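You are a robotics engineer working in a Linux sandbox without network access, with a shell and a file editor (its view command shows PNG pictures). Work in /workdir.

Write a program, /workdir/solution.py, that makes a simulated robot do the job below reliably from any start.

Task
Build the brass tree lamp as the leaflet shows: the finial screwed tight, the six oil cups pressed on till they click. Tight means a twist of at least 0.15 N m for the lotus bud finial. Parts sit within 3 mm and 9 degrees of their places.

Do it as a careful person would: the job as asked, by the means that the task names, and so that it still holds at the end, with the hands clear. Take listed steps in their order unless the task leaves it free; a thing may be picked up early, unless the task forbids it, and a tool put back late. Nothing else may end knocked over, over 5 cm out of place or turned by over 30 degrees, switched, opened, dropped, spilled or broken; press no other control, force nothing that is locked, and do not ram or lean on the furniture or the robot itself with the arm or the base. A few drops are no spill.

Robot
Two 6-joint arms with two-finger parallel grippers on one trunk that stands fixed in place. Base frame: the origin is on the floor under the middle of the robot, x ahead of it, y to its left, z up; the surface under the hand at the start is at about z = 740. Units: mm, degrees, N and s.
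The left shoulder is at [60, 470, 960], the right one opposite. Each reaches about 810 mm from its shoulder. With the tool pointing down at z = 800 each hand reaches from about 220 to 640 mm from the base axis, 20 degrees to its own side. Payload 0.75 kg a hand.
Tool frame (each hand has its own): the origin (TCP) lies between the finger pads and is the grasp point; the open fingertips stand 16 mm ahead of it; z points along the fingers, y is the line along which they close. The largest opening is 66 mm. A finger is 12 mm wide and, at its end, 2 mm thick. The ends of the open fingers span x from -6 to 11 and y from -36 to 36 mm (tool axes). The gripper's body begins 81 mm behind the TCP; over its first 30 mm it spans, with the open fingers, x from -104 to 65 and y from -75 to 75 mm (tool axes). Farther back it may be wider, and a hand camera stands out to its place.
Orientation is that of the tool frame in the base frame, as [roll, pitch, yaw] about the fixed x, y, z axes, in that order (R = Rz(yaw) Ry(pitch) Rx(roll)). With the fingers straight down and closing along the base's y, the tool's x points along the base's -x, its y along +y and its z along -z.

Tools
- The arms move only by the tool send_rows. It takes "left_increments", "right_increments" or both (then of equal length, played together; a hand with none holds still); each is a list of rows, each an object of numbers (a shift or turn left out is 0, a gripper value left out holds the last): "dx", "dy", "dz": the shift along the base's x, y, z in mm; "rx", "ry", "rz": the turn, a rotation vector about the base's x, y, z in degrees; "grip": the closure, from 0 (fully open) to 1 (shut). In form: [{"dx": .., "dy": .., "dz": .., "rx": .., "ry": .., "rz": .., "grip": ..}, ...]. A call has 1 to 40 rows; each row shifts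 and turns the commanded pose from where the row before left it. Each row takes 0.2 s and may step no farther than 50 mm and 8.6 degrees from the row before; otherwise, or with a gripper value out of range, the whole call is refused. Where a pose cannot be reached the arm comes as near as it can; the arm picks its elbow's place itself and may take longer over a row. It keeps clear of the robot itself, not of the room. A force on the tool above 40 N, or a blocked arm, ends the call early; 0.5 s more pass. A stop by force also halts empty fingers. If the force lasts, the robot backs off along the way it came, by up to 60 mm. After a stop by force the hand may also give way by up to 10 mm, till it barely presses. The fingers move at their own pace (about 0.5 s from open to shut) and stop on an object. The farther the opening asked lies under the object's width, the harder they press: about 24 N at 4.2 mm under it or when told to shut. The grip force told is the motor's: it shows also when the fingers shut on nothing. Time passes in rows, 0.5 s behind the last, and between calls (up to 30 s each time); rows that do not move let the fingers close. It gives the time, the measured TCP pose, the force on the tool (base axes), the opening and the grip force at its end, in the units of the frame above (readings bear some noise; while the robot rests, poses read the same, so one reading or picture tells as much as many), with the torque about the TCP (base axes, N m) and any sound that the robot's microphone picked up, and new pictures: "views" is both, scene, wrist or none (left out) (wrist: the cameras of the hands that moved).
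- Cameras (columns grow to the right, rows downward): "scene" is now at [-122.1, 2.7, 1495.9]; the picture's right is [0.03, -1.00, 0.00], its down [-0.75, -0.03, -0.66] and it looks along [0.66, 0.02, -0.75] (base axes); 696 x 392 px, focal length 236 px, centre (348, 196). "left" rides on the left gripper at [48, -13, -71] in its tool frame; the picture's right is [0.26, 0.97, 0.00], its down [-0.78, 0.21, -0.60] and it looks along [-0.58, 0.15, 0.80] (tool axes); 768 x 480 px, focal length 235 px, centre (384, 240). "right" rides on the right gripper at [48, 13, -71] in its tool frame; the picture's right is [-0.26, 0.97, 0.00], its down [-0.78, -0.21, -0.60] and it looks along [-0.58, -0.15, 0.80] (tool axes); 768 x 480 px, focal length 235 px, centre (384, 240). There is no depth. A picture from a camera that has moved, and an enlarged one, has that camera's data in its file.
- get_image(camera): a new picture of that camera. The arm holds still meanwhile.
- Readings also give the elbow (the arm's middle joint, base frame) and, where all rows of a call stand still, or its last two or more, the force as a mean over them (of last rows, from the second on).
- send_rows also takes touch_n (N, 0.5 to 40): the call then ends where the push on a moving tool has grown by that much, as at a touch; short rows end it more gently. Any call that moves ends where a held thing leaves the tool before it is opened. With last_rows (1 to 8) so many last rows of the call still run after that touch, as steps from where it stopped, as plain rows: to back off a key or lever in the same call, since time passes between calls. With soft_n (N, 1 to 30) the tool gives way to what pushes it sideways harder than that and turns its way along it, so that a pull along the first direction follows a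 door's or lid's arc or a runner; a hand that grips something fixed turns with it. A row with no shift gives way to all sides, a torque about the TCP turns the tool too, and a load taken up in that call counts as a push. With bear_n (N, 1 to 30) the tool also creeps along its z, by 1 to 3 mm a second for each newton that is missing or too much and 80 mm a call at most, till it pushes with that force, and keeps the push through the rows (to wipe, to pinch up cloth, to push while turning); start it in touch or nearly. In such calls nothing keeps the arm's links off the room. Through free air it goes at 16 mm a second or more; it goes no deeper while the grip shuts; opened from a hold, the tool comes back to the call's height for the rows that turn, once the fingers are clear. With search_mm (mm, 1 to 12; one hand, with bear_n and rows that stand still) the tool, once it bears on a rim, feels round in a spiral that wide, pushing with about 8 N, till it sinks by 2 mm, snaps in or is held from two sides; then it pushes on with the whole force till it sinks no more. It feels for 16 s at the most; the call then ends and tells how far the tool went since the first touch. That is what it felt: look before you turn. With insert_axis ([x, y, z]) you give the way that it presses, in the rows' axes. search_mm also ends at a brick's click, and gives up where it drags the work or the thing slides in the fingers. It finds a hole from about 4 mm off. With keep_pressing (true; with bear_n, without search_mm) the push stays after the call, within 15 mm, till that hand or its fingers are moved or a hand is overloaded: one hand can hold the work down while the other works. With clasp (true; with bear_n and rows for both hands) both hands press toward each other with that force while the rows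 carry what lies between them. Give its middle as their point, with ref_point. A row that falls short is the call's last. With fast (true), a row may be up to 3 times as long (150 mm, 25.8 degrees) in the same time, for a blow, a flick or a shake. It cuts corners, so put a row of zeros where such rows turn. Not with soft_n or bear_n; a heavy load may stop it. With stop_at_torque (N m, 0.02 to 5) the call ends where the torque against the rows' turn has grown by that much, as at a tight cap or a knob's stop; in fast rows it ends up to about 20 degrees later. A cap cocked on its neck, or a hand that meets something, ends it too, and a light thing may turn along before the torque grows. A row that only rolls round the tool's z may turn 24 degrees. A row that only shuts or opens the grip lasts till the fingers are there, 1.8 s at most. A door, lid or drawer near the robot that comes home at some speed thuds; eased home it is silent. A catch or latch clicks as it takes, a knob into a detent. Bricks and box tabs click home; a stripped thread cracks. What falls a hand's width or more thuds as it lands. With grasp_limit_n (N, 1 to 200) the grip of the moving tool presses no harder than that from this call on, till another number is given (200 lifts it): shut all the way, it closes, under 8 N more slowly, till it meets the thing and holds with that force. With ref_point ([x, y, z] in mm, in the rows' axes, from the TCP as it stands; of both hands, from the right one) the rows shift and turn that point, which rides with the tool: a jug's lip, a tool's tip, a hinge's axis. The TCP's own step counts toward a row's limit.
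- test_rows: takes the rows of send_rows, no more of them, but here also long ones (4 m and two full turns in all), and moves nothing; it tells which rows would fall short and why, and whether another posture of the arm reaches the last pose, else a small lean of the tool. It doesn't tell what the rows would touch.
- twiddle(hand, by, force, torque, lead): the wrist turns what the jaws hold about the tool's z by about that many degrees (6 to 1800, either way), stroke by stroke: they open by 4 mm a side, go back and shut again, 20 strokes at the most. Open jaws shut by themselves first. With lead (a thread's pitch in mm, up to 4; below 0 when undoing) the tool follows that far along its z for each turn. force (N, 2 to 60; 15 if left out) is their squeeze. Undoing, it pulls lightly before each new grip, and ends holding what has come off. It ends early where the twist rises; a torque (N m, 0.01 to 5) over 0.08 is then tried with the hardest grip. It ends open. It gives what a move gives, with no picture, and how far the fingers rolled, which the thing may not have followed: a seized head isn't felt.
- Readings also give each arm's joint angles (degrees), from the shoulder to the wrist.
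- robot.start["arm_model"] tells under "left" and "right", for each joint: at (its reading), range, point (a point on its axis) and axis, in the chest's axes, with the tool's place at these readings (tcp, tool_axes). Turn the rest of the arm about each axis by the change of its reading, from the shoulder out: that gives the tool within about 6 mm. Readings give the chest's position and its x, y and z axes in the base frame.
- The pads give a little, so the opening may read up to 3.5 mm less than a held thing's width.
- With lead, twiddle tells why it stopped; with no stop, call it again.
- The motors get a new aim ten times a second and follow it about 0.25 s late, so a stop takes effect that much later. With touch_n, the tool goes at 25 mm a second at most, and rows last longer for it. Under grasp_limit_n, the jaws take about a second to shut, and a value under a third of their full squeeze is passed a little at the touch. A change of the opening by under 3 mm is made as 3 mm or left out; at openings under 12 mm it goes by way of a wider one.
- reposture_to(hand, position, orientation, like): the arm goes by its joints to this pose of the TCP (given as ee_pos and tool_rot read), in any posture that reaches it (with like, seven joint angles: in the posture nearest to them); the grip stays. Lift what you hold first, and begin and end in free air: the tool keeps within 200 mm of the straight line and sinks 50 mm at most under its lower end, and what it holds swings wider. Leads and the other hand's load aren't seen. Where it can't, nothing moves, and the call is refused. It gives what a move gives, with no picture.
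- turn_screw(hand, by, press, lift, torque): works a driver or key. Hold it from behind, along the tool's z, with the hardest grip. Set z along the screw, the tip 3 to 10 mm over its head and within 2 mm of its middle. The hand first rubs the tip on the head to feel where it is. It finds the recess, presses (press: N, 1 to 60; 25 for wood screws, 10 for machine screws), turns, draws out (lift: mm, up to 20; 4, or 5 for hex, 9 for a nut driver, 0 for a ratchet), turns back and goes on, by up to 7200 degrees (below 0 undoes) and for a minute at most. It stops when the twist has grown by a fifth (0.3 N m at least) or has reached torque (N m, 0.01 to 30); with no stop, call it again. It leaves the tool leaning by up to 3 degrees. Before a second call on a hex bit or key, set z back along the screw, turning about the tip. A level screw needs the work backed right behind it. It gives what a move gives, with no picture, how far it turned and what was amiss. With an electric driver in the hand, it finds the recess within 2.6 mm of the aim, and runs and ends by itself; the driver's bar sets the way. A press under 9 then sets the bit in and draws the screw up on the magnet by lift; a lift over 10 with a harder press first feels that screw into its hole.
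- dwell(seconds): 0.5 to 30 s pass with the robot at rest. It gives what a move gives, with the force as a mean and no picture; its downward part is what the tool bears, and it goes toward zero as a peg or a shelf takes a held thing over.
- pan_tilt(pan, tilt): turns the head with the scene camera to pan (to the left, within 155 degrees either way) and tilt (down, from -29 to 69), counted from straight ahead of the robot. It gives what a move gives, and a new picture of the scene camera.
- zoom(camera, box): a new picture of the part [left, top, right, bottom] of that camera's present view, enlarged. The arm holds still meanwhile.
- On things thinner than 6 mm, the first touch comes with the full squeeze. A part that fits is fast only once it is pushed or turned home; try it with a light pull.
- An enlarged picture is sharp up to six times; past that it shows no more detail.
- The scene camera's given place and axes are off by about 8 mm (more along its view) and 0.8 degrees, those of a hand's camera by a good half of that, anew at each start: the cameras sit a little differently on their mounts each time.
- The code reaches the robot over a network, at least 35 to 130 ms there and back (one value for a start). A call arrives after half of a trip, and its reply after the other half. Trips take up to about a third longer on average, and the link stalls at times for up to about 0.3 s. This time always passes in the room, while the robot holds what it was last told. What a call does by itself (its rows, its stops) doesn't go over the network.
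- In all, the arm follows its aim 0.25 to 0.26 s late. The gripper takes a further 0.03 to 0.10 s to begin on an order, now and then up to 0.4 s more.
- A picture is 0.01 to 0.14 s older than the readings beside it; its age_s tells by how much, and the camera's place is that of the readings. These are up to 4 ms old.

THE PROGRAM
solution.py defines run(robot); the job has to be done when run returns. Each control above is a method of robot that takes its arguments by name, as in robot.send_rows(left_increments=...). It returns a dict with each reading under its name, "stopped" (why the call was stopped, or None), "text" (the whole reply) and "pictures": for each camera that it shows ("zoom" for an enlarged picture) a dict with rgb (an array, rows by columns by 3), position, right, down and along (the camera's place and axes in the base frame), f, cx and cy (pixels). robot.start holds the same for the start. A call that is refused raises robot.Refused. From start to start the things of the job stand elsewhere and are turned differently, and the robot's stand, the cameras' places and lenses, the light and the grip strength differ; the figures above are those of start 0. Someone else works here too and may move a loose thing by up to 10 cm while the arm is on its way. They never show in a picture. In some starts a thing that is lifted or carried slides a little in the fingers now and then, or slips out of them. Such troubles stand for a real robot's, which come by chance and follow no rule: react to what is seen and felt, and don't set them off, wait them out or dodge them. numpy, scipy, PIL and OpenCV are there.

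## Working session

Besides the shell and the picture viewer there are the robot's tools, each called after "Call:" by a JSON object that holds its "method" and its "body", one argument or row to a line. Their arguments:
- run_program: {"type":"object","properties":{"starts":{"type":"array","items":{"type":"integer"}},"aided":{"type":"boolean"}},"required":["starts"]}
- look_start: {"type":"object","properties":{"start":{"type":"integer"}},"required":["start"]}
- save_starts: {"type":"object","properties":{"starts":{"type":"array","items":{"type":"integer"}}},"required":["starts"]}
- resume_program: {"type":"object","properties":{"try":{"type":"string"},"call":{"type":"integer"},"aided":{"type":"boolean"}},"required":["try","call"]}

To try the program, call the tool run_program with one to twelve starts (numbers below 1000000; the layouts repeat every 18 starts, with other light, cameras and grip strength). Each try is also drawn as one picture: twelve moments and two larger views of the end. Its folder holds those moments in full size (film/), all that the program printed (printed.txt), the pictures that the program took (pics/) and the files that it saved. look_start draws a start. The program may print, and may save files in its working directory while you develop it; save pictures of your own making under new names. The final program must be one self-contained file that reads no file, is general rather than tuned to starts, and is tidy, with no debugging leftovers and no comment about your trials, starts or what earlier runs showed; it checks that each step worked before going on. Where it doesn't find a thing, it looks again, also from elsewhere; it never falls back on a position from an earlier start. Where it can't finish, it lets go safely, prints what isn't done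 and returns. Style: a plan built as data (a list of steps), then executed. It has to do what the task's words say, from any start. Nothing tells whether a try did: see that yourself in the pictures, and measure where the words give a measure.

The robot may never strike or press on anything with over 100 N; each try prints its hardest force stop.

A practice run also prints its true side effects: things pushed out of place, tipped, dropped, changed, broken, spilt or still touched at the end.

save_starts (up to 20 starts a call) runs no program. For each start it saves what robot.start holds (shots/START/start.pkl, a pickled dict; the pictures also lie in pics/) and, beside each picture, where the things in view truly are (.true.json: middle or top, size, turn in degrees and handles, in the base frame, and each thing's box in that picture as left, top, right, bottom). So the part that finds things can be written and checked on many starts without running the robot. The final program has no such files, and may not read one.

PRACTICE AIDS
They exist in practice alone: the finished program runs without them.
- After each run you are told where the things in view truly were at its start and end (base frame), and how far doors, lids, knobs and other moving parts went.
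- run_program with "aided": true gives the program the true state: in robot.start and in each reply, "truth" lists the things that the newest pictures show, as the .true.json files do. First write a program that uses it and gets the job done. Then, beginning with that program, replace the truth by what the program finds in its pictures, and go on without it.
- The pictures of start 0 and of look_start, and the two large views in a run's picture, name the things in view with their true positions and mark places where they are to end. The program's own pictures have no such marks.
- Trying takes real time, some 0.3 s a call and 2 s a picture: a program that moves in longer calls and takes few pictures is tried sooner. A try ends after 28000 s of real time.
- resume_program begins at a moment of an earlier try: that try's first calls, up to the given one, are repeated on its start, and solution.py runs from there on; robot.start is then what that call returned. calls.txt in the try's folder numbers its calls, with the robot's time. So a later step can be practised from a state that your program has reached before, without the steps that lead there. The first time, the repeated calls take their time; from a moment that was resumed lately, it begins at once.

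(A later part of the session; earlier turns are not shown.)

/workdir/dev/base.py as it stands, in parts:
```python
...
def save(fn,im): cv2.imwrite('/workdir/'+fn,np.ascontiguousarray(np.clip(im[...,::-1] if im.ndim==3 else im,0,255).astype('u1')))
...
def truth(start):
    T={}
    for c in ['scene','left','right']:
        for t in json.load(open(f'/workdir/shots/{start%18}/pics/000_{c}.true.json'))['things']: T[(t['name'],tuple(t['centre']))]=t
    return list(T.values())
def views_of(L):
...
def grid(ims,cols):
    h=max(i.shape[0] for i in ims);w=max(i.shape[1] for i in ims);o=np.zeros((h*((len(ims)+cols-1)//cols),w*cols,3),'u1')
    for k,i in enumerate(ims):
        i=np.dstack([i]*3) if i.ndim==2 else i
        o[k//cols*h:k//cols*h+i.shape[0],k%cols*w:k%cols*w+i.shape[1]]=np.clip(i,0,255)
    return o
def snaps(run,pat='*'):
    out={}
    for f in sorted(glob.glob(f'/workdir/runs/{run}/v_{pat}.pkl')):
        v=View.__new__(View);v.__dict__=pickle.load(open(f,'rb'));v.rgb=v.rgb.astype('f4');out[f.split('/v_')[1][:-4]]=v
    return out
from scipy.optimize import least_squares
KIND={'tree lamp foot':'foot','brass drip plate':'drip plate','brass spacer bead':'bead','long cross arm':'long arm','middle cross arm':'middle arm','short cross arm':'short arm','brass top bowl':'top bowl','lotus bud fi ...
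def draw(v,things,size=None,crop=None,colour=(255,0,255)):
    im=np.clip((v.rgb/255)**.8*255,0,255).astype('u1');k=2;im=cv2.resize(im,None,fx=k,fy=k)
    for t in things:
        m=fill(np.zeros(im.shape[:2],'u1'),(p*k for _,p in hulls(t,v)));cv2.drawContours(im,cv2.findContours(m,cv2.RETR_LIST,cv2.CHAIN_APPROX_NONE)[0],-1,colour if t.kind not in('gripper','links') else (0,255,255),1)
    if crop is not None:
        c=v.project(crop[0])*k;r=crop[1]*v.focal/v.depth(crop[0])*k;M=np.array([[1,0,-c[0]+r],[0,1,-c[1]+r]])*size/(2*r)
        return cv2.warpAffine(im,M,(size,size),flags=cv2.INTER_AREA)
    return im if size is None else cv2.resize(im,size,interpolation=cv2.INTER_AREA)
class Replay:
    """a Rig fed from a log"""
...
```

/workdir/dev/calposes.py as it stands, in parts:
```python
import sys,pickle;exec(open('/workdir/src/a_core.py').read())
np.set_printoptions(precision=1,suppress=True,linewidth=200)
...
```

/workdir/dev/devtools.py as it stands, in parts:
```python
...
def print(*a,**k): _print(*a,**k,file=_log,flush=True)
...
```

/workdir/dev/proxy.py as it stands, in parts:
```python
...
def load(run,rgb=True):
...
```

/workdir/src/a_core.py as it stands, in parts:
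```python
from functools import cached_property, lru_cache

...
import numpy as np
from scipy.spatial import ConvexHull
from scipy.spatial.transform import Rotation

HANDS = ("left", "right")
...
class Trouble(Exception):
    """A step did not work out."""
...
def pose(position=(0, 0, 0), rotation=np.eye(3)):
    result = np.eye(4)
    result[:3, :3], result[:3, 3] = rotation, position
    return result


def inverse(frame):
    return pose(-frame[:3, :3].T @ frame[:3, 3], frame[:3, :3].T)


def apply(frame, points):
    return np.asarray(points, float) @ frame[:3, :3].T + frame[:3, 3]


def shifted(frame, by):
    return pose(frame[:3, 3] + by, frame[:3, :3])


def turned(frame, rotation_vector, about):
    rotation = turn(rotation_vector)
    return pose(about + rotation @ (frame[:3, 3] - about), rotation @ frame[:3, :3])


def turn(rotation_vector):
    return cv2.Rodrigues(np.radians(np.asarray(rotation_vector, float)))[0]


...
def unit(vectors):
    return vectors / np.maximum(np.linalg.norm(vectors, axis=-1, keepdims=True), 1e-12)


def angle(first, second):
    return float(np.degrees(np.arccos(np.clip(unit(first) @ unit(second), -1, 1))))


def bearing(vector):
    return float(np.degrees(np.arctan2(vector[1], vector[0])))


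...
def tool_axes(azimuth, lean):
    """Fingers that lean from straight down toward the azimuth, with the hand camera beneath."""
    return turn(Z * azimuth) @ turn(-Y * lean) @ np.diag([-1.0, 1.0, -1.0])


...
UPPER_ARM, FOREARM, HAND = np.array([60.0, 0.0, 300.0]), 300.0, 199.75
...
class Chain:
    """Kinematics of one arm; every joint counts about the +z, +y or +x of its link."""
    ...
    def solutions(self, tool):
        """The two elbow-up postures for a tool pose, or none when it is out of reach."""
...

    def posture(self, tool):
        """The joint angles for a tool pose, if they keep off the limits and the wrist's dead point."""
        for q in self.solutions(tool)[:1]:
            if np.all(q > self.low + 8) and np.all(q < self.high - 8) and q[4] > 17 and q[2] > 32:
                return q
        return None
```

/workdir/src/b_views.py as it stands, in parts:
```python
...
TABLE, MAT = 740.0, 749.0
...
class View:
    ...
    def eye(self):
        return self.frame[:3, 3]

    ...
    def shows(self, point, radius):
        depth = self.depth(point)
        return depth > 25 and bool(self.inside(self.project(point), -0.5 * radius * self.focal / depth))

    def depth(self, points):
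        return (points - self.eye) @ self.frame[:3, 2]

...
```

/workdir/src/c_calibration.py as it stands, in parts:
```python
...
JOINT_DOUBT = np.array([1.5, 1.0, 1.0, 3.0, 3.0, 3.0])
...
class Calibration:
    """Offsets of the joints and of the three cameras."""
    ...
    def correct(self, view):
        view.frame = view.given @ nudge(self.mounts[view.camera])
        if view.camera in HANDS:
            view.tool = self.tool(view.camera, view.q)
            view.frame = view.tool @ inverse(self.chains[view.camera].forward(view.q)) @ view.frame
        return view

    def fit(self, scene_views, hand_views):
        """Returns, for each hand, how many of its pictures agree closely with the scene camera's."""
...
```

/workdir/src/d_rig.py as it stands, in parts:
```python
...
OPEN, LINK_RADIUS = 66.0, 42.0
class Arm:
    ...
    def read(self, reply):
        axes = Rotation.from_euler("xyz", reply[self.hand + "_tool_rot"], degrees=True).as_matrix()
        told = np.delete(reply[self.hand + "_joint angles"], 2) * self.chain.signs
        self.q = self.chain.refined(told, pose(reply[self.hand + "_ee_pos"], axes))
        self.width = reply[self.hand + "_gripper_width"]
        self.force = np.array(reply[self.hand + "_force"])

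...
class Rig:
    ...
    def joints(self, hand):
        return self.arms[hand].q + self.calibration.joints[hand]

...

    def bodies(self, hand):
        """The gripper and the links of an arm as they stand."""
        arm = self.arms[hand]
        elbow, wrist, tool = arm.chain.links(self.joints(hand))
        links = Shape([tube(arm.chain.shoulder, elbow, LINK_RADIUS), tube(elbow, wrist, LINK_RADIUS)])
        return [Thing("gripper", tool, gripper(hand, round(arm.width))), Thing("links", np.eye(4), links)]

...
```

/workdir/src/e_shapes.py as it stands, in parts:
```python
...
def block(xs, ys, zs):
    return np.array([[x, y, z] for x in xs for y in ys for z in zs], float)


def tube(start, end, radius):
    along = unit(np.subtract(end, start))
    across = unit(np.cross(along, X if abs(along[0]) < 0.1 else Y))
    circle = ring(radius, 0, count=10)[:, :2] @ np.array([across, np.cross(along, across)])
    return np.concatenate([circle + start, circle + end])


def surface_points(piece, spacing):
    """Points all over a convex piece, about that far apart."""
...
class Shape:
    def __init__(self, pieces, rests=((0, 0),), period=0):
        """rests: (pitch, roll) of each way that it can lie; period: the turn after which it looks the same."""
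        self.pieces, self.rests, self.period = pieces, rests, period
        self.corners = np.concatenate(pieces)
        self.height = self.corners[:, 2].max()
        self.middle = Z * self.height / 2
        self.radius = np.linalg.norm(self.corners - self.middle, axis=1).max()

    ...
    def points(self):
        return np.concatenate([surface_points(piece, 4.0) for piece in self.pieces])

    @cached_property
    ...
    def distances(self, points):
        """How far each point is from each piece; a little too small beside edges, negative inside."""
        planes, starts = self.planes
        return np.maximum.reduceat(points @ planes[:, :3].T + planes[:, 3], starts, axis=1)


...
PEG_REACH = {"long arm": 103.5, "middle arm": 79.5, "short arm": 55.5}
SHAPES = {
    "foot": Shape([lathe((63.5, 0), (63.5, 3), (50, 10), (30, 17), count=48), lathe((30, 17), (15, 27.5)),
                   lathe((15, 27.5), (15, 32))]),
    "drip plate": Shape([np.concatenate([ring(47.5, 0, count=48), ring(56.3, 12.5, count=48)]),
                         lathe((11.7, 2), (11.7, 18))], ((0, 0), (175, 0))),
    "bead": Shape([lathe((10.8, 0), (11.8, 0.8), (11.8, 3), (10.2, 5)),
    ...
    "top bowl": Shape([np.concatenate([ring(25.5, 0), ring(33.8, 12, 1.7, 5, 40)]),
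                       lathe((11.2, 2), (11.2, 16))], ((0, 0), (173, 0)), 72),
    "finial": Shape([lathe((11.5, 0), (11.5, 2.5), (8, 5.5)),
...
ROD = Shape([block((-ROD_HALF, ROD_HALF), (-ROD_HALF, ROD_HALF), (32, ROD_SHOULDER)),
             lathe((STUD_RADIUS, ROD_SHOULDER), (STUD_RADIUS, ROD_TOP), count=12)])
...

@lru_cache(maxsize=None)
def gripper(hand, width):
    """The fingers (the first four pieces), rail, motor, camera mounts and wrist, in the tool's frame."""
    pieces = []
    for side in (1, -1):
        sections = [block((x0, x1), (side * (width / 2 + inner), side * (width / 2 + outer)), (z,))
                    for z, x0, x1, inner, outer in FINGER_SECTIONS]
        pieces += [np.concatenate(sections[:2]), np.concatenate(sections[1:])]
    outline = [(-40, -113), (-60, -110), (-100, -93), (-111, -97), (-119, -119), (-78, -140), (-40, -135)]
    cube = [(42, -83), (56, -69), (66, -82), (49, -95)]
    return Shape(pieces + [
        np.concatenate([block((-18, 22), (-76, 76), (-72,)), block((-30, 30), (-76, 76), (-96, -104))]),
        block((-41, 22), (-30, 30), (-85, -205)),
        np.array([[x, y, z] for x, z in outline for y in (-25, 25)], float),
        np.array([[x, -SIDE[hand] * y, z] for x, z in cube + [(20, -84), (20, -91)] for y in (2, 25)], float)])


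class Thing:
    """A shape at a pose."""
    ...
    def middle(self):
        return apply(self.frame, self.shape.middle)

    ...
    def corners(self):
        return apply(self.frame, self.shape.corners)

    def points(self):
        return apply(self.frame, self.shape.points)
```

View /workdir/m.png

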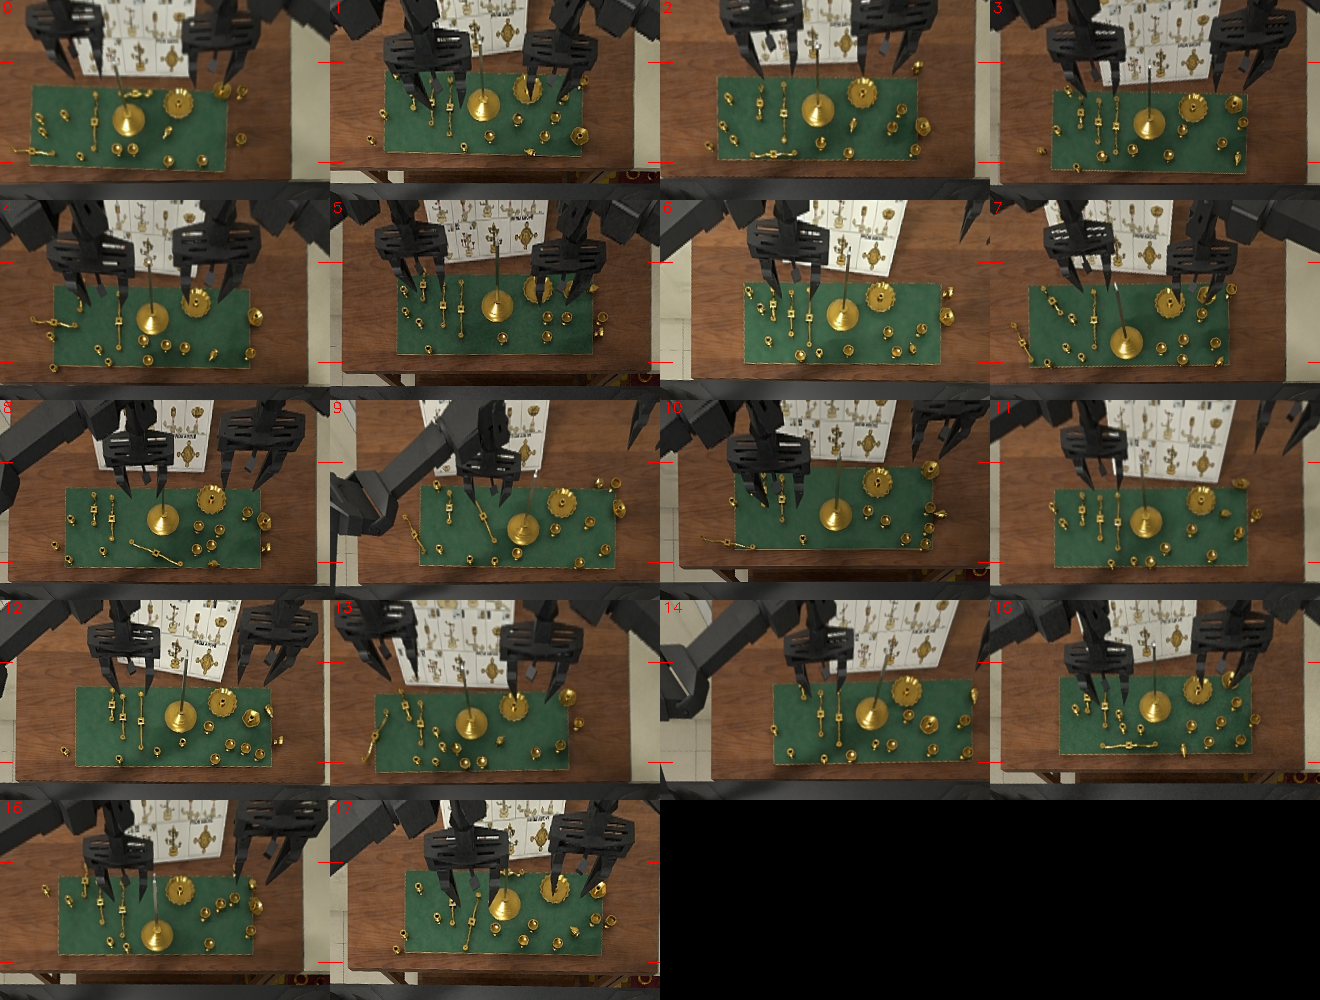

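```bash
cd /workdir; python3 - <<'E'
import re
p='src/e_shapes.py';s=open(p).read()
s=s.replace('''    def __init__(self, pieces, rests=((0, 0),), period=0):
        """rests: (pitch, roll) of each way that it can lie; period: the turn after which it looks the same."""
        self.pieces, self.rests, self.period = pieces, rests, period
        self.corners = np.concatenate(pieces)
''','''    def __init__(self, pieces, rests=((0, 0),), period=0, dish=False, spacing=4.0):
        """rests: (pitch, roll) of each way that it can lie; period: the turn after which it looks the same;
        dish: the first piece is open at the top; spacing: of the points on its surface."""
        self.pieces, self.rests, self.period, self.dish, self.spacing = pieces, rests, period, dish, spacing
        self.corners = np.concatenate(pieces)
        self.low, self.high = self.corners.min(axis=0), self.corners.max(axis=0)
''')
s=s.replace('''        return np.concatenate([surface_points(piece, 4.0) for piece in self.pieces])
''','''        sets = [surface_points(piece, self.spacing) for piece in self.pieces]
        if self.dish:
            rim, out = sets[0][:, 2].max(), np.hypot(sets[0][:, 0], sets[0][:, 1])
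            sets[0][(sets[0][:, 2] > rim - 0.1) & (out < out.max() - 9), 2] = 2.0
        return np.concatenate(sets + [self.corners])
''')
s=s.replace("self.height = self.corners[:, 2].max()","self.height = self.high[2]")
s=s.replace("((0, 0), (175, 0))),","((0, 0), (175, 0)), dish=True),").replace("((0, 0), (173, 0)), 72),","((0, 0), (173, 0)), 72, dish=True),")
s=s.replace("for y in (2, 25)], float)])","for y in (2, 25)], float)],\n                 spacing=14.0)")
open(p,'w').write(s)
p='src/d_rig.py';s=open(p).read()
s=s.replace('''    def bodies(self, hand):
        """The gripper and the links of an arm as they stand."""
        arm = self.arms[hand]
        elbow, wrist, tool = arm.chain.links(self.joints(hand))
        links = Shape([tube(arm.chain.shoulder, elbow, LINK_RADIUS), tube(elbow, wrist, LINK_RADIUS)])
''','''    def bodies(self, hand, q=None):
        """The gripper and the links of an arm, as they stand or at given joint angles."""
        arm = self.arms[hand]
        elbow, wrist, tool = arm.chain.links(self.joints(hand) if q is None else q)
        links = Shape([tube(arm.chain.shoulder, elbow, LINK_RADIUS), tube(elbow, wrist, LINK_RADIUS)], spacing=20.0)
''')
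open(p,'w').write(s)
p='src/a_core.py';s=open(p).read()
s=s.replace("and q[4] > 17 and q[2] > 32:","and 17 < q[4] < 108 and q[2] > 32:")
s=s.replace("from scipy.spatial import ConvexHull\n","from scipy.sparse.csgraph import dijkstra\nfrom scipy.spatial import ConvexHull\n")
s=s.replace("from functools import","from collections import namedtuple\nfrom functools import")
open(p,'w').write(s)
E
cat > src/h_planning.py <<'E'


# ---------------------------------------------------------------- planning

FAR = 35.0  # gaps wider than this are not told apart
PLATFORM = block((-300, 205), (-700, 700), (700, 845))
PAD = np.array([3.0, 0.0, 7.0])  # the middle between the finger pads, in the tool's frame
GRIPS = {  # the height at which a part is held, and its width there
    "drip plate": (15, 23.4), "top bowl": (14.5, 22.4), "bead": (14, 26.8), "cup": (23, 37), "finial": (19, 26.6),
    **{kind: (13.5, 24) for kind in PEG_REACH}}
LEANS = range(-40, 141, 5)
STANDOFF, SLACK = 55.0, 18  # how far from a part the hand stops to look; how much wider than it the fingers open

Option = namedtuple("Option", "cost hand lean tool")


class Space:
    """What one arm has to keep clear of."""

    def __init__(self, chain, hand, things, furniture):
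        self.chain, self.hand, self.furniture = chain, hand, furniture
        self.points = np.concatenate([thing.points() for thing in things] + [np.zeros((1, 3))])
        self.high = self.points[self.points[:, 2] > MAT + 40]

    def room(self, body):
        """The gap round a body; the furniture's flat faces count as a little farther off."""
        local = apply(inverse(body.frame), self.points)
        near = local[np.all((local > body.shape.low - FAR) & (local < body.shape.high + FAR), axis=1)]
        return min(body.shape.distances(near).min(initial=FAR), self.furniture.distances(body.points()).min() + 5)

    def gap(self, q, width, load=None):
        """The gap round the forearm, the gripper and its load (a thing in the tool's frame)."""
        elbow, wrist, tool = self.chain.links(q)
        along, offsets = unit(wrist - elbow), self.high - elbow
        offsets -= np.clip(offsets @ along, 0, FOREARM)[:, None] * along
        gap = min(np.linalg.norm(offsets, axis=1).min(initial=99) - LINK_RADIUS,
                  self.room(Thing("gripper", tool, gripper(self.hand, round(width)))))
        return min(gap, self.room(Thing(load.kind, tool @ load.frame))) if load else gap

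    def free(self, start, end, width, load, margin):
        """Whether the straight way in joint space keeps a margin, or near its ends as much as they do."""
        reach = np.abs(end - start) @ np.radians([600, 550, 450, 220, 260, 150]) * 0.6 + 1e-6
        first, last = self.gap(start, width, load), self.gap(end, width, load)
        done, gap = 0.0, first
        while done < reach:
            need = min(margin, first - 2 + 0.1 * done, last - 2 + 0.1 * (reach - done))
            if gap < need:
                return False
            done += max(gap - need, 8) + 4
            gap = self.gap(start + (end - start) * min(done / reach, 1), width, load)
        return True

    def route(self, start, end, width, load=None, margin=22):
        """Corners of a free way between two postures, the end included."""
        if self.free(start, end, width, load, margin):
            return [end]
        random, nodes = np.random.default_rng(0), [start, end]
        for spread in np.repeat([10, 18, 28], 90):
            q = start + (end - start) * np.clip(random.uniform(-0.3, 1.3), 0, 1) + random.normal(0, spread, 6)
            q[1] -= abs(random.normal(0, spread / 2))
            if len(nodes) < 70 and self.chain.comfortable(q) and self.gap(q, width, load) > margin + 3:
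                nodes.append(q)
        nodes = np.array(nodes)
        costs = np.linalg.norm((nodes[:, None] - nodes) * [1, 1, 1, 0.5, 0.5, 0.4], axis=2) + 8
        checked = set()
        while True:
            totals, onward = dijkstra(costs, indices=1, return_predecessors=True)
            if np.isinf(totals[0]):
                raise Trouble("no free way for the " + self.hand + " arm")
            way = [0]
            while way[-1] != 1:
                way.append(onward[way[-1]])
            for a, b in zip(way, way[1:]):
                if (a, b) not in checked and not self.free(nodes[a], nodes[b], width, load, margin):
                    costs[a, b] = costs[b, a] = 0
                    break
                checked.add((a, b))
            else:
                return list(nodes[way[1:]])

    def strain(self, tools, width, load=None, least=4.0):
        """How awkward a sequence of tool poses is; infinite where it can't be done."""
        postures = []
        for tool in tools:
            postures.append(self.chain.posture(tool))
            if postures[-1] is None:
                return np.inf
        postures, gap = np.array(postures), FAR
        if np.abs(np.diff(postures, axis=0)).max(initial=0) > 50:
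            return np.inf
        for q in postures:
            gap = min(gap, self.gap(q, width, load))
            if gap < least:
                return np.inf
        return 12 / gap + (15 / postures[:, 4].min()) ** 2 + (25 / postures[:, 2].min()) ** 2 \
            + (np.abs(postures[:, [3, 5]]).max() / 150) ** 2


def hold(kind, lean):
    """The tool's pose in the frame of a part that it holds at a lean from the part's axis."""
    axes = tool_axes(0, lean)
    return pose(Z * GRIPS[kind][0] - axes @ PAD, axes)


def grasps(thing, lean):
    """The tool poses that hold a part at a lean with the fingers closing about level."""
    frames = [thing.frame]
    if thing.kind == "bead" and thing.tilt > 45:
        frames.append(turned(thing.frame, thing.frame[:3, 0] * 180, thing.middle))
    for frame in frames:
        if thing.kind in PEG_REACH:
            spins = (0, 180)
        else:
            up = frame[2, :3]
            spins = bearing(up) + np.array([0, 180]) if thing.tilt % 155 > 25 else np.arange(0, 360, 15)
        for spin in spins:
            yield frame @ pose(rotation=turn(Z * spin)) @ hold(thing.kind, lean)


def backed(tool, distance):
    """A tool pose some way back along the way in, which runs between the fingers and the vertical."""
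    return shifted(tool, unit(1.2 * Z - tool[:3, 2]) * distance)


def table_strain(space, kind, tool):
    """How awkward it is to take a part up from, or put it down on, the table."""
    return space.strain([backed(tool, far) for far in (0, 18, STANDOFF)], GRIPS[kind][1] + SLACK)


def best_options(spaces, thing, strain, leans):
    """For each hand and lean, the least awkward grasp of a part."""
    options = {}
    for hand, space in spaces.items():
        for lean in leans:
            for tool in grasps(thing, lean):
                option = Option(strain(space, thing.kind, tool), hand, lean, tool)
                if option.cost < options.get((hand, lean), (np.inf,))[0]:
                    options[hand, lean] = option
    return options
E
python3 - <<'E'
p='/workdir/src/a_core.py';s=open(p).read()
i=s.index('    def posture(self, tool):')
s=s[:i]+'''    def comfortable(self, q):
        """Whether joint angles keep off the limits, the stretched elbow and the wrist's dead point."""
        return bool(np.all(q > self.low + 8) and np.all(q < self.high - 8) and 17 < q[4] < 108 and q[2] > 32)

    def posture(self, tool):
        return next((q for q in self.solutions(tool)[:1] if self.comfortable(q)), None)
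'''
open(p,'w').write(s)
E
cd dev; cat > lay.py <<'E'
from base import *
MATS=[(445,140),(505,50),(468,35),(418,25),(448,50),(485,0),(455,-70),(452,105),(440,0),(445,-90),(505,-40),(442,45),(448,-35),(420,90),(455,-175),(505,0),(440,35),(500,-30)]
class FakeMat(Mat):
    def __init__(s,c):
        s.centre=np.array(c,float);s.axes=np.eye(2);s.half=np.array([160,400.]);s.corners=s.centre+s.half*[[1,1],[1,-1],[-1,-1],[-1,1]]
def true_thing(t):
    k=KIND[t['name']];sh=SHAPES[k]
    if k=='foot': return Thing(k,pose([*t['centre'][:2],749],turn(Z*t['yaw'])))
    if k in PEG_REACH: R=turn(Z*t['yaw'])
    elif t['tilt']>30: R=turn(Z*t['yaw'])@turn(Y*t['tilt'])
    elif t['tilt']>3: R=turn(X*t['tilt'])
    else: R=turn(Z*t['yaw'])
    return Thing(k,pose(t['centre']-R@sh.middle,R))
def layout(s):
    st=pickle.load(open(f'/workdir/shots/{s}/start.pkl','rb'));return st,FakeMat(MATS[s]),[true_thing(t) for t in truth(s)]
E
cat > t7.py <<'E'
from lay import *
SEAT={'drip plate':32,'long arm':76,'middle arm':118,'short arm':160,'top bowl':202}
for s in range(18):
    st,mat,T=layout(s);ch={h:Chain(h,st) for h in HANDS};c=mat.centre
    fur=Shape([block((0,1000),(-900,900),(600,740)),block((c[0]-160,c[0]+160),(c[1]-400,c[1]+400),(600,749)),PLATFORM,
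      np.array([[c[0]+185+dx,c[1]+y,z] for dx,z in((0,740),(60,975),(300,740)) for y in(-230,230)])])
    foot=[t for t in T if t.kind=='foot'][0];T=T+[Thing('rod',foot.frame,ROD)]
    sp={h:Space(ch[h],h,T,fur) for h in HANDS};t0=time.time();out=[]
    for t in T:
        if t.kind in('foot','rod'): continue
        o=best_options(sp,t,table_strain,range(-40,141,10))
        f=lambda h:[l for (g,l) in o if g==h]
        out.append(t.kind[:4]+('~' if t.tilt>30 else '')+':'+'/'.join(f'{min(f(h))}..{max(f(h))}' if f(h) else '-' for h in HANDS))
    print(s,round(time.time()-t0),*out)
E
python3 t7.py
```

```text
0 13 drip:-/- bead:-40..60/- long:-40..40/- bead:-40..60/- midd:-40..50/- bead:-40..60/- shor:-30..60/- bead:-40..60/- top :-/- fini~:-40..80/80..110 cup:-/-40..60 cup:-40..60/-40..60 cup:-40..50/-40..60 cup:-40..70/-40..60 cup:-/-40..60
1 11 drip:-/- bead:-40..60/- long:-40..40/- bead:-40..60/-40..60 midd:-40..50/- bead:-40..60/- shor:-20..60/- bead:-40..60/- top :-/- fini~:-/60..130 cup:-/-40..70 cup:-40..60/-40..60 cup:-/-40..60 cup:-/-40..60 cup:-40..60/-40..60
2 12 drip:-/0..0 bead:-40..60/- long:-30..40/- bead:-40..60/- midd:-40..50/- bead:-/- shor:-40..60/- bead:-40..60/- top :-/- fini~:-/50..120 cup:-/-40..70 cup:-/-40..70 cup~:-/- cup:-/-40..60 cup:-40..70/-40..60
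3 12 drip:-/0..0 bead~:50..90/- long:-40..40/- bead:-40..60/- midd:-30..50/- bead:-40..60/- shor:-40..50/- bead:-40..60/- top :-/- fini~:-/90..130 cup:-40..60/-40..60 cup:-/-40..60 cup:-40..60/-40..60 cup:-40..60/- cup:-40..50/-40..60
4 12 drip:-/0..0 bead:-40..60/- long:-30..40/- bead:-40..60/- midd:-40..50/- bead:-40..30/- shor:-20..50/- bead:-40..60/- top :-/- fini~:-/80..140 cup:-40..60/-40..50 cup~:-/- cup:-/-40..70 cup:-40..60/-40..60 cup:-40..60/-40..60
5 12 drip:-/- bead:-40..60/- long:-40..40/- bead:-40..60/- midd:-40..50/- bead:-40..60/- shor:-30..60/- bead:-40..60/- top :-/- fini~:-/60..140 cup~:-/40..80 cup:-/-40..60 cup:-/-40..60 cup:-/-40..60 cup:-40..60/-40..60
6 15 drip:-/0..0 bead:-40..60/- long:-30..40/- bead:-40..60/- midd:-30..50/- bead:-40..60/- shor:-10..-10/- bead:-40..50/-40..60 top :-/- fini~:-/60..100 cup:-40..60/-40..60 cup:-/-40..60 cup:-/-40..60 cup:-/-40..60 cup:-40..60/-40..60
7 12 drip:-/- bead:-40..60/- long:-40..40/- bead:-40..60/- midd:0..0/- bead:-40..60/- shor:-40..40/- bead:-40..50/- top :-/- fini~:-/70..110 cup:-/-40..70 cup:-40..50/-40..60 cup:-/-40..60 cup:-40..60/-40..60 cup:-/-40..70
8 11 drip:-/0..0 bead:-40..60/- long:-40..40/0..30 bead:-40..60/- midd:-30..50/- bead:-40..60/- shor:-20..60/- bead:-40..60/- top :-/- fini~:-/-40..130 cup:-/-40..60 cup:-/-40..60 cup:-/-40..60 cup:-40..60/-40..60 cup~:-/60..80
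9 12 drip:-/0..0 bead:-40..60/- long:-/-30..40 bead:-40..60/-40..50 midd:-40..10/- bead:-40..60/- shor:-30..60/- bead:-40..60/-40..50 top :-/- fini~:-/- cup:-/-40..70 cup:-/-40..60 cup:-40..60/-40..60 cup:-/-40..60 cup:-/-40..70
10 12 drip:-/- bead:-40..60/-40..60 long:-40..40/- bead:-40..60/- midd:-40..50/- bead:-40..60/- shor:-40..60/- bead:-40..60/- top :-/- fini~:-/-40..140 cup:-/-40..60 cup:-/-40..70 cup:-/-40..70 cup:-/-40..70 cup:-/-40..60
11 13 drip:-/0..0 bead:-40..50/-40..40 long:-30..40/- bead:-40..60/- midd:-40..50/- bead:-40..60/- shor:-40..60/- bead:-40..60/40..40 top :-/- fini~:-/50..140 cup:-/-40..60 cup:-/-40..70 cup:-/-40..60 cup:-40..60/-40..60 cup:-/-40..60
12 12 drip:-/0..0 bead:-40..60/-40..60 long:-40..40/- bead:-40..60/-40..60 midd:-20..20/- bead:-40..60/- shor:-40..50/- bead:-40..60/-40..60 top :-/- fini~:-/50..120 cup:-/-40..60 cup:-/-40..60 cup~:-/60..80 cup:-/-40..50 cup:-/-40..60
13 14 drip:-/- bead:-40..60/- long:-40..40/- bead:-40..60/- midd:-20..50/- bead:-40..60/- shor:-30..50/- bead:-40..50/- top :-/- fini~:100..120/50..120 cup:-/-40..70 cup:-40..60/-40..60 cup:-/-40..60 cup:-40..60/-40..60 cup:-40..60/-40..60
14 15 drip:-/0..0 bead:-/-40..50 long:-/-30..40 bead:-40..60/-40..50 midd:-30..50/- bead:-40..60/- shor:-40..60/- bead:-40..60/-40..50 top :-/- fini~:-/-40..110 cup:-40..60/-40..60 cup:-/-40..70 cup:-/-40..60 cup:-/-40..60 cup:-/-40..60
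15 13 drip:-/- bead:-40..60/-40..60 long:-40..40/-30..40 bead:-40..60/- midd:-30..40/- bead:-40..60/- shor:-30..40/- bead:-40..60/- top :-/- fini~:-/-40..130 cup:-/-40..70 cup:-/-40..60 cup:-/-40..70 cup:-/-40..60 cup:-/-40..60
16 11 drip:-/- bead:-40..60/-40..60 long:-30..40/- bead:-40..60/- midd:-30..50/- bead:-40..60/- shor:-30..60/- bead:-40..60/- top :-/- fini~:-/90..140 cup:-/-40..50 cup:-/-40..60 cup:-/-40..70 cup:-/-40..60 cup:-/-40..60
17 12 drip:-/0..0 bead:-40..60/- long:-40..40/- bead:-40..60/- midd:-40..40/- bead:-40..60/- shor:-/- bead:-40..60/- top :-/- fini~:-/50..130 cup:-40..70/-40..70 cup:-/-40..70 cup:-40..60/-40..60 cup:-/-40..60 cup:-/-40..70
```

```bash
cd /workdir; python3 - <<'E'
p='src/h_planning.py';s=open(p).read()
s=s.replace('''GRIPS = {  # the height at which a part is held, and its width there
    "drip plate": (15, 23.4), "top bowl": (14.5, 22.4), "bead": (14, 26.8), "cup": (23, 37), "finial": (19, 26.6),
    **{kind: (13.5, 24) for kind in PEG_REACH}}
LEANS = range(-40, 141, 5)
STANDOFF, SLACK = 55.0, 18  # how far from a part the hand stops to look; how much wider than it the fingers open
''','''Grip = namedtuple("Grip", "height width opening")  # where a part is held, its width there, the fingers' opening
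GRIPS = {"drip plate": Grip(15.5, 23.4, 42), "top bowl": Grip(15, 22.4, 35), "bead": Grip(14, 26.8, 43),
         "cup": Grip(23, 37, 53), "finial": Grip(19, 26.6, 43), **dict.fromkeys(PEG_REACH, Grip(13.5, 24, 40))}
STANDOFF = 55.0  # how far from a part the hand stops to look
''')
s=s.replace("GRIPS[kind][0]","GRIPS[kind].height").replace("GRIPS[kind][1] + SLACK","GRIPS[kind].opening")
s=s.replace('''def grasps(thing, lean):''','''@lru_cache(maxsize=None)
def leans(kind):
    """The leans at which the open gripper fits round a part."""
    fingers = gripper("left", GRIPS[kind].opening)
    return [lean for lean in range(-40, 141, 5) if fingers.distances(
        apply(inverse(hold(kind, lean)), SHAPES[kind].points)).min() > (0.5 if SHAPES[kind].dish else 5)]


def grasps(thing, lean):''')
open(p,'w').write(s)
E
cd dev; python3 - <<'E'
s=open('t7.py').read()
s=s.replace("for s in range(18):","print({k:(min(leans(k)),max(leans(k))) for k in GRIPS})\nfor s in range(18):")
s=s.replace("        o=best_options(sp,t,table_strain,range(-40,141,10))","        sp={h:Space(ch[h],h,[u for u in T if u is not t],fur) for h in HANDS};o=best_options(sp,t,table_strain,leans(t.kind)[::2])\n        if t.kind in('bead','cup') and t.tilt<30 and any(30<=l<=50 for h,l in o): continue")
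s=s.replace("for h in HANDS))\n    print","for h in HANDS)+('' if o else str(t.middle.round())))\n    print")
open('t7.py','w').write(s)
E
python3 t7.py
```

```text
{'drip plate': (-40, 70), 'top bowl': (-35, 35), 'bead': (-40, 140), 'cup': (-40, 140), 'finial': (-40, 140), 'long arm': (-40, 140), 'middle arm': (-40, 140), 'short arm': (-40, 140)}
0 12 drip:-/-40..60 long:-40..40/- midd:-40..50/- shor:-30..60/- top :-/-35..35 fini~:-40..80/80..110
1 11 drip:-/-40..60 long:-40..40/- midd:-40..50/- shor:-20..60/- top :-/-35..35 fini~:-/60..130
2 9 drip:-/-40..60 long:-30..40/- midd:-40..50/- bead:-/-[337. 432. 753.] shor:-40..60/- top :-/-35..35 fini~:-/50..120 cup~:-/-[ 635. -368.  755.]
3 12 drip:-/-40..60 bead~:50..90/- long:-40..40/- midd:-30..50/- shor:-40..50/- top :-/-35..35 fini~:-/90..130
4 11 drip:-/-40..60 long:-30..40/- midd:-40..50/- shor:-20..50/- top :-/-35..35 fini~:-/80..140 cup~:-/-[ 631. -313.  755.]
5 14 drip:-/-40..60 long:-40..40/- midd:-40..50/- shor:-30..60/- top :-/-35..35 fini~:-/60..140 cup~:-/40..80
6 18 drip:-/-40..60 long:-30..40/- midd:-30..50/- shor:-10..10/- top :-/-35..35 fini~:-/60..100
7 13 drip:-/-40..60 long:-40..40/- midd:0..0/- shor:-40..40/- top :-/-35..35 fini~:-/60..110
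8 10 drip:-/-40..60 long:-40..40/0..30 midd:-30..50/- shor:-20..60/- top :-/-35..35 fini~:-/-40..130 cup~:-/60..80
9 11 drip:-/-40..60 long:-/-30..40 midd:-40..10/- shor:-30..60/- top :-/-35..35 fini~:-/-[ 616. -425.  752.]
10 11 drip:-/-40..60 long:-40..40/- midd:-40..50/- shor:-40..60/- top :-/-35..35 fini~:-/-40..140
11 12 drip:-/-40..60 long:-30..40/- midd:-40..50/- shor:-40..60/- top :-/-35..35 fini~:-/50..140
12 12 drip:-/-40..60 long:-40..40/- midd:-20..20/- shor:-40..50/- top :-/-35..35 fini~:-/50..120 cup~:-/60..80
13 15 drip:-/-40..60 long:-40..40/- midd:-20..50/- shor:-30..50/- top :-/-35..35 fini~:100..120/50..120
14 14 drip:-/-40..60 long:-/-30..40 midd:-30..50/- shor:-40..60/- top :-/-35..35 fini~:-/-40..110
15 15 drip:-/-40..60 long:-40..40/-30..40 midd:-30..40/- shor:-30..40/- top :-/-35..35 fini~:-/-40..130
16 11 drip:-/-40..60 long:-30..40/- midd:-30..50/- shor:-30..60/- top :-/-35..35 fini~:-/90..140
17 12 drip:-/-40..60 long:-40..40/- midd:-40..40/- shor:-/-[644. -44. 761.] top :-/-35..35 fini~:-/50..130
```

```bash
cd /workdir/dev; cat > t8.py <<'E'
from lay import *
import base
def check(c,S,H,start):
    """offsets of fitted upright round parts from truth, per camera"""
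    T=[true_thing(t) for t in truth(start)];T.append(Thing('rod',[t for t in T if t.kind=='foot'][0].frame,ROD));out={}
    for cam in('scene','left','right'):
        D=[]
        for t in T:
            if t.kind in('cup','bead') and t.tilt<1:
                for v in (S if cam=='scene' else [v for v in H if v.camera==cam]):
                    if v.shows(t.middle,25) and v.depth(t.middle)/v.focal<(9 if cam=='scene' else 1.3) and angle(v.eye-t.middle,Z)<60:
                        f=Fit(t,[v],[u for u in T if u is not t],[8,8,.01,.1,.1,.1],(9,6,4,2,1.5))
                        if f.support>.45: D.append((f.thing.middle-t.middle)[:2])
        D=np.array(D+[[np.nan]*2]*(not D));print('   ',cam,len(D),np.median(D,0).round(1),(1.48*np.median(abs(D-np.median(D,0)),0)).round(1),end='')
    print()
if __name__=='__main__':
  for run in sys.argv[1:]:
    L=load(run);ch,V=views_of(L)
    S=[v for v in V if v.camera=='scene' and v.zoom];H=[v for v in V if v.camera!='scene' and v.n>0]
    c=Calibration(ch);c.joints,c.mounts=pickle.load(open(f'/workdir/runs/{run}/cal.pkl','rb'));[c.correct(v) for v in S+H]
    print(run,*c.joints.values(),*c.mounts.values(),sep='\n ');check(c,S,H,int(run.split('start')[1]))
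E
python3 t8.py 007_start3 007_start5 007_start10 007_start16
```

```text
007_start3
 [-0.78 -0.3   0.65  1.33 -1.02 -2.1 ]
 [-0.12 -0.08  0.16 -0.35  1.01 -2.61]
 [-5.   -2.28  0.13  0.03  0.31  0.26]
 [ 5.65  0.26  8.25 -0.18  0.12 -0.07]
 [-0.37 -1.51  0.61  0.24  0.06  0.14]
    scene 11 [-0.5 -0.7] [0.2 1.5]    left 17 [-0.9 -1.1] [0.9 1. ]    right 5 [-2.  -1.6] [1.  1.8]
007_start5
 [ 0.36  0.05 -0.15 -0.99  0.08 -1.74]
 [-0.33  0.12 -0.42  0.75  0.5  -2.28]
 [ 0.85  0.52 -8.66 -0.19  0.02  0.09]
 [-1.29  2.26 -1.41 -0.18  0.06  0.29]
 [ 1.72 -0.68  8.82  0.31 -0.63  0.31]
    scene 18 [ 1.6 -1. ] [1.3 0.6]    left 16 [ 0.5 -1.3] [0.3 0.6]    right 9 [ 0.  -1.8] [1.3 1. ]
007_start10
 [ 0.8   0.19 -0.35 -1.7   0.04  1.85]
 [ 0.54  0.06 -0.21 -1.43 -0.66 -3.13]
 [ 3.85 -2.97 -4.76 -0.44  0.12  0.28]
 [ 0.56 -0.53 -1.7  -0.51 -0.   -0.12]
 [ 8.76 -5.69  4.54 -0.93 -0.24  0.09]
    scene 18 [ 5.  -0.7] [1.  0.9]    left 11 [2.6 0.1] [0.6 0.5]    right 13 [ 3.4 -1.1] [0.7 0.9]
007_start16
 [ 0.03 -0.36  0.74  0.15  0.9  -0.41]
 [-0.54 -0.49  0.87  1.77  0.52 -0.7 ]
 [-3.59 -1.02 -2.17 -0.55  0.11  0.1 ]
 [-4.93 -2.57 12.74  0.43 -0.19 -0.21]
 [-1.94 10.22 -2.21  0.74  0.06 -0.24]
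    scene 20 [-5.5  1.4] [1.4 0.6]    left 13 [-6.8  1. ] [0.9 1. ]    right 11 [-6.5  0.4] [0.8 0.6]
```

```bash
cd /workdir/dev; cat > t9.py <<'E'
from lay import *
ims=[]
for run in ('007_start5','007_start16'):
    R=Replay(run)
    for cam in HANDS:
        v=[v for v in R.V if v.camera==cam][1];ims.append(draw(v,[Thing('gripper',v.tools[cam],gripper(cam,66))],(768,480))[130:480,60:700])
save('m.png',grid(ims,2))
E
python3 t9.py
```

```text
(no output)
```

View /workdir/m.png

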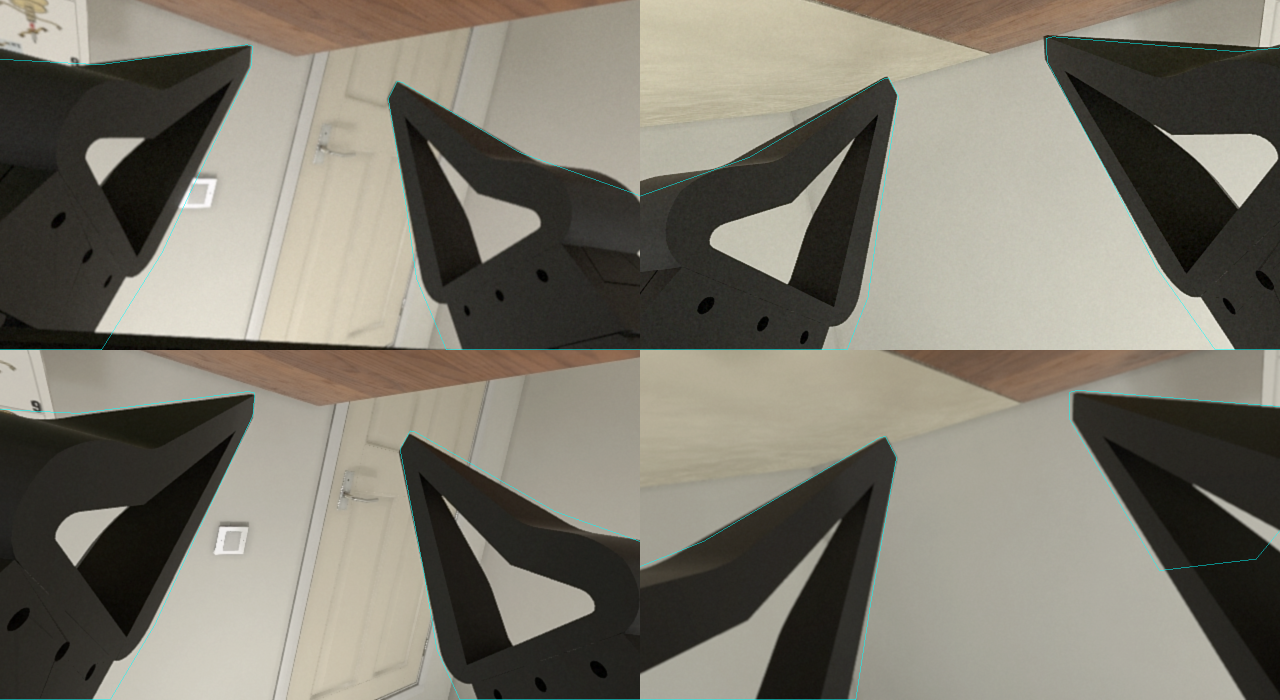

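```bash
cd /workdir/dev; cat > t10.py <<'E'
from t8 import *
base.JOINT_DOUBT[:]=[0.7,.1,.1,3,2,3]
for run in sys.argv[1:]:
    L=load(run);ch,V=views_of(L)
    S=[v for v in V if v.camera=='scene' and v.zoom];H=[v for v in V if v.camera!='scene' and v.n>0]
    c=Calibration(ch);print(run,c.fit(S,H),*c.joints.values(),*c.mounts.values(),sep='\n ');check(c,S,H,int(run.split('start')[1]))
E
python3 t10.py 007_start3 007_start5 > /tmp/a & python3 t10.py 007_start10 007_start16 > /tmp/b; wait; cat /tmp/a /tmp/b
```

```text
007_start3
 {'left': np.int64(11), 'right': np.int64(11)}
 [-0.78 -0.24  0.57  1.34 -1.01 -2.15]
 [-0.15 -0.06  0.15 -0.36  1.01 -2.62]
 [-4.8  -2.29  0.17  0.05  0.25  0.3 ]
 [ 5.64  0.29  8.25 -0.18  0.13 -0.07]
 [-0.56 -2.17  0.64  0.22  0.08  0.16]
    scene 11 [-0.1 -0.7] [0.2 1.4]    left 17 [-0.5 -1.2] [0.9 0.9]    right 5 [-1.9 -1.8] [1.1 1.9]
007_start5
 {'left': np.int64(11), 'right': np.int64(11)}
 [ 0.34  0.01 -0.1  -0.99  0.07 -1.75]
 [-0.32  0.08 -0.37  0.76  0.49 -2.24]
 [ 0.88  0.46 -8.69 -0.21  0.    0.1 ]
 [-1.22  2.24 -1.43 -0.18  0.07  0.25]
 [ 1.82  0.39  9.09  0.36 -0.63  0.31]
    scene 18 [ 1.4 -1. ] [1.3 0.5]    left 16 [ 0.4 -1.4] [0.4 0.6]    right 10 [-0.2 -1.7] [1.1 1.3]
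007_start10
 {'left': np.int64(11), 'right': np.int64(11)}
 [ 0.8   0.18 -0.34 -1.7   0.04  1.84]
 [ 0.54  0.05 -0.2  -1.43 -0.66 -3.14]
 [ 3.84 -3.   -4.76 -0.44  0.12  0.29]
 [ 0.57 -0.55 -1.71 -0.51 -0.01 -0.12]
 [ 8.73 -5.51  4.5  -0.92 -0.24  0.09]
    scene 18 [ 4.9 -0.7] [0.9 0.9]    left 11 [2.5 0.1] [1.  0.6]    right 13 [ 3.4 -1.1] [0.7 0.9]
007_start16
 {'left': np.int64(9), 'right': np.int64(10)}
 [ 0.01 -0.28  0.58  0.2   0.97 -0.36]
 [-0.58 -0.44  0.81  1.77  0.53 -0.74]
 [-3.42 -1.29 -1.99 -0.57  0.12  0.02]
 [-5.03 -2.59 12.68  0.43 -0.19 -0.17]
 [-1.65  9.29 -2.27  0.7   0.06 -0.22]
    scene 20 [-5.1  1.1] [1.4 0.5]    left 13 [-6.2  1. ] [0.8 1. ]    right 9 [-6.1  0.2] [0.9 0.8]
```

```bash
cd /workdir; ls runs/012_start5 runs/013_start5 runs/011_start5 | tr '\n' ' '; cat dev/exp4.py; cat runs/013_start5/log.txt | cut -c1-150 | tail; tail -5 runs/013_start5/printed.txt | cut -c1-200
```

```text
runs/011_start5: calls.txt film film.png log.pkl log.txt own pics printed.txt solution.py v_bead2_s.pkl v_bead_s.pkl v_bowl_s.pkl v_bowl_t.pkl v_cup_s.pkl v_cuplying_s.pkl v_finial_s.pkl v_finial_t.pkl v_foot_s.pkl v_middle_t.pkl v_plate_s.pkl v_short2_s.pkl v_short_s.pkl v_shortend_s.pkl v_shorthub_s.pkl v_tip2.pkl v_tip_s.pkl  runs/012_start5: calls.txt film film.png log.pkl log.txt own pics printed.txt solution.py v_bead_own.pkl v_bead_own_z.pkl v_bead_scene.pkl v_long_own.pkl v_long_own_z.pkl v_long_scene.pkl v_plate_own.pkl v_plate_own_z.pkl v_plate_scene.pkl  runs/013_start5: calls.txt film film.png log.pkl log.txt own pics printed.txt solution.py v_bowl0_left.pkl v_bowl0_right.pkl v_bowl0_scene.pkl v_bowl1_left.pkl v_bowl1_right.pkl v_bowl1_scene.pkl v_finial0_left.pkl v_finial0_right.pkl v_finial0_scene.pkl v_finial1_left.pkl v_finial1_right.pkl v_finial1_scene.pkl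 v_plate0_left.pkl v_plate0_right.pkl v_plate0_scene.pkl v_plate1_left.pkl v_plate1_right.pkl v_plate1_scene.pkl def run(robot):
    rig=cached_rig(robot);rod=np.array([529,3.,0])
    go(rig,left=P(280,480,1080,0,0),right=P(280,-480,1080,0,0));rig.turn_head(0,50)
    def pick(h,c,az,lean,w):
        T=P(*c,az,lean);print('pick',h,c,qs(rig,h,T));go(rig,**{h:[shifted(T,Z*120),shifted(T,Z*40)]});rig.grip(h,w);rig.settle(h,shifted(T,Z*25),1.5);rig.settle(h,T,.8)
        print('  width',rig.grip(h,0),(rig.tool(h)-T)[:3,3]);got=rig.tool(h);rig.settle(h,shifted(T,Z*60),3);print('  width',rig.arms[h].width);return got
    def thread(h,name,got,c,az,lean,stop,w):
        off=apply(inverse(got),c);R=tool_axes(az,lean)
        at=lambda z:pose(rod+Z*z-R@off,R)
        print('thread',qs(rig,h,at(985)),qs(rig,h,at(stop)));go(rig,**{h:[shifted(rig.tool(h),Z*200),at(1010)]});rig.settle(h,at(984),.7);tell(rig,'foot',name)
        snap(rig,name+'_own',rig.look(h));snap(rig,name+'_own_z',rig.zoom(h,np.array([rod+Z*985]),35));snap(rig,name+'_scene',rig.zoom('scene',np.array([rod+Z*985]),35))
        for z in [965,950]+list(range(925,int(stop),-30))+[stop]:
            r=rig.settle(h,at(z),1.2,2);print(z,(rig.tool(h)-at(z))[:3,3],rig.arms[h].force,rig.arms[h].width,r['stopped'],r.get('sound'));tell(rig,'foot',name)
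        r=rig.call('send_rows',**{h+'_increments':[{'grip':1-w/66},{'dx':0},{'dx':0},{'dx':0}]});print(brief(r));tell(rig,'foot',name)
        T=rig.tool(h);rig.settle(h,shifted(T,-heading(az)*50+Z*30),3);go(rig,**{h:P(300,350*SIDE[h],1000,0,0)});tell(rig,'foot',name)
    got=pick('right',[590,-155,771],0,55,45);thread('right','plate',got,[590,-155,749],15,55,782,45)
    got=pick('left',[349,269,767],-65,55,45);thread('left','bead',got,[349,269,749],-75,55,900,45)
    got=pick('left',[510,145,766],0,42,42);thread('left','long',got,[510,145,749],-21,42,845,42)
  width 21.5 [ 0.19 -0.53  0.56]
  width 21.5
[ 35.  13. 104.  59.  47. -91.]
[ 64.  13. 104. -59.  46.  91.]
pick right [584, -368, 762] [ 11.  51.  68.   0.  62. -79.]
  width 34.8 [-0.14  0.85  3.96]
  width 35.0
[50. 29. 65.  0. 86. 50.]
[  29.   24.  117.  114.   72. -145.]
[  70.   24.  117. -114.   72.  145.]
           ~~~~~~~~~~~~^^
Refused: row 1 steps farther than a row can; nothing moved
```

```bash
cd /workdir/dev; cat > t11.py <<'E'
from base import *
V=snaps('013_start5');W=snaps('012_start5');U=snaps('011_start5')
ims=[draw(v,[],(440,275)) for v in (V['plate0_left'],V['plate1_scene'],V['plate0_right'],V['bowl0_left'],V['bowl1_scene'],V['bowl0_right'],W['bead_own_z'],W['bead_scene'],U['finial_s'])]
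save('m.png',grid(ims,3))
E
python3 t11.py
```

```text
(no output)
```

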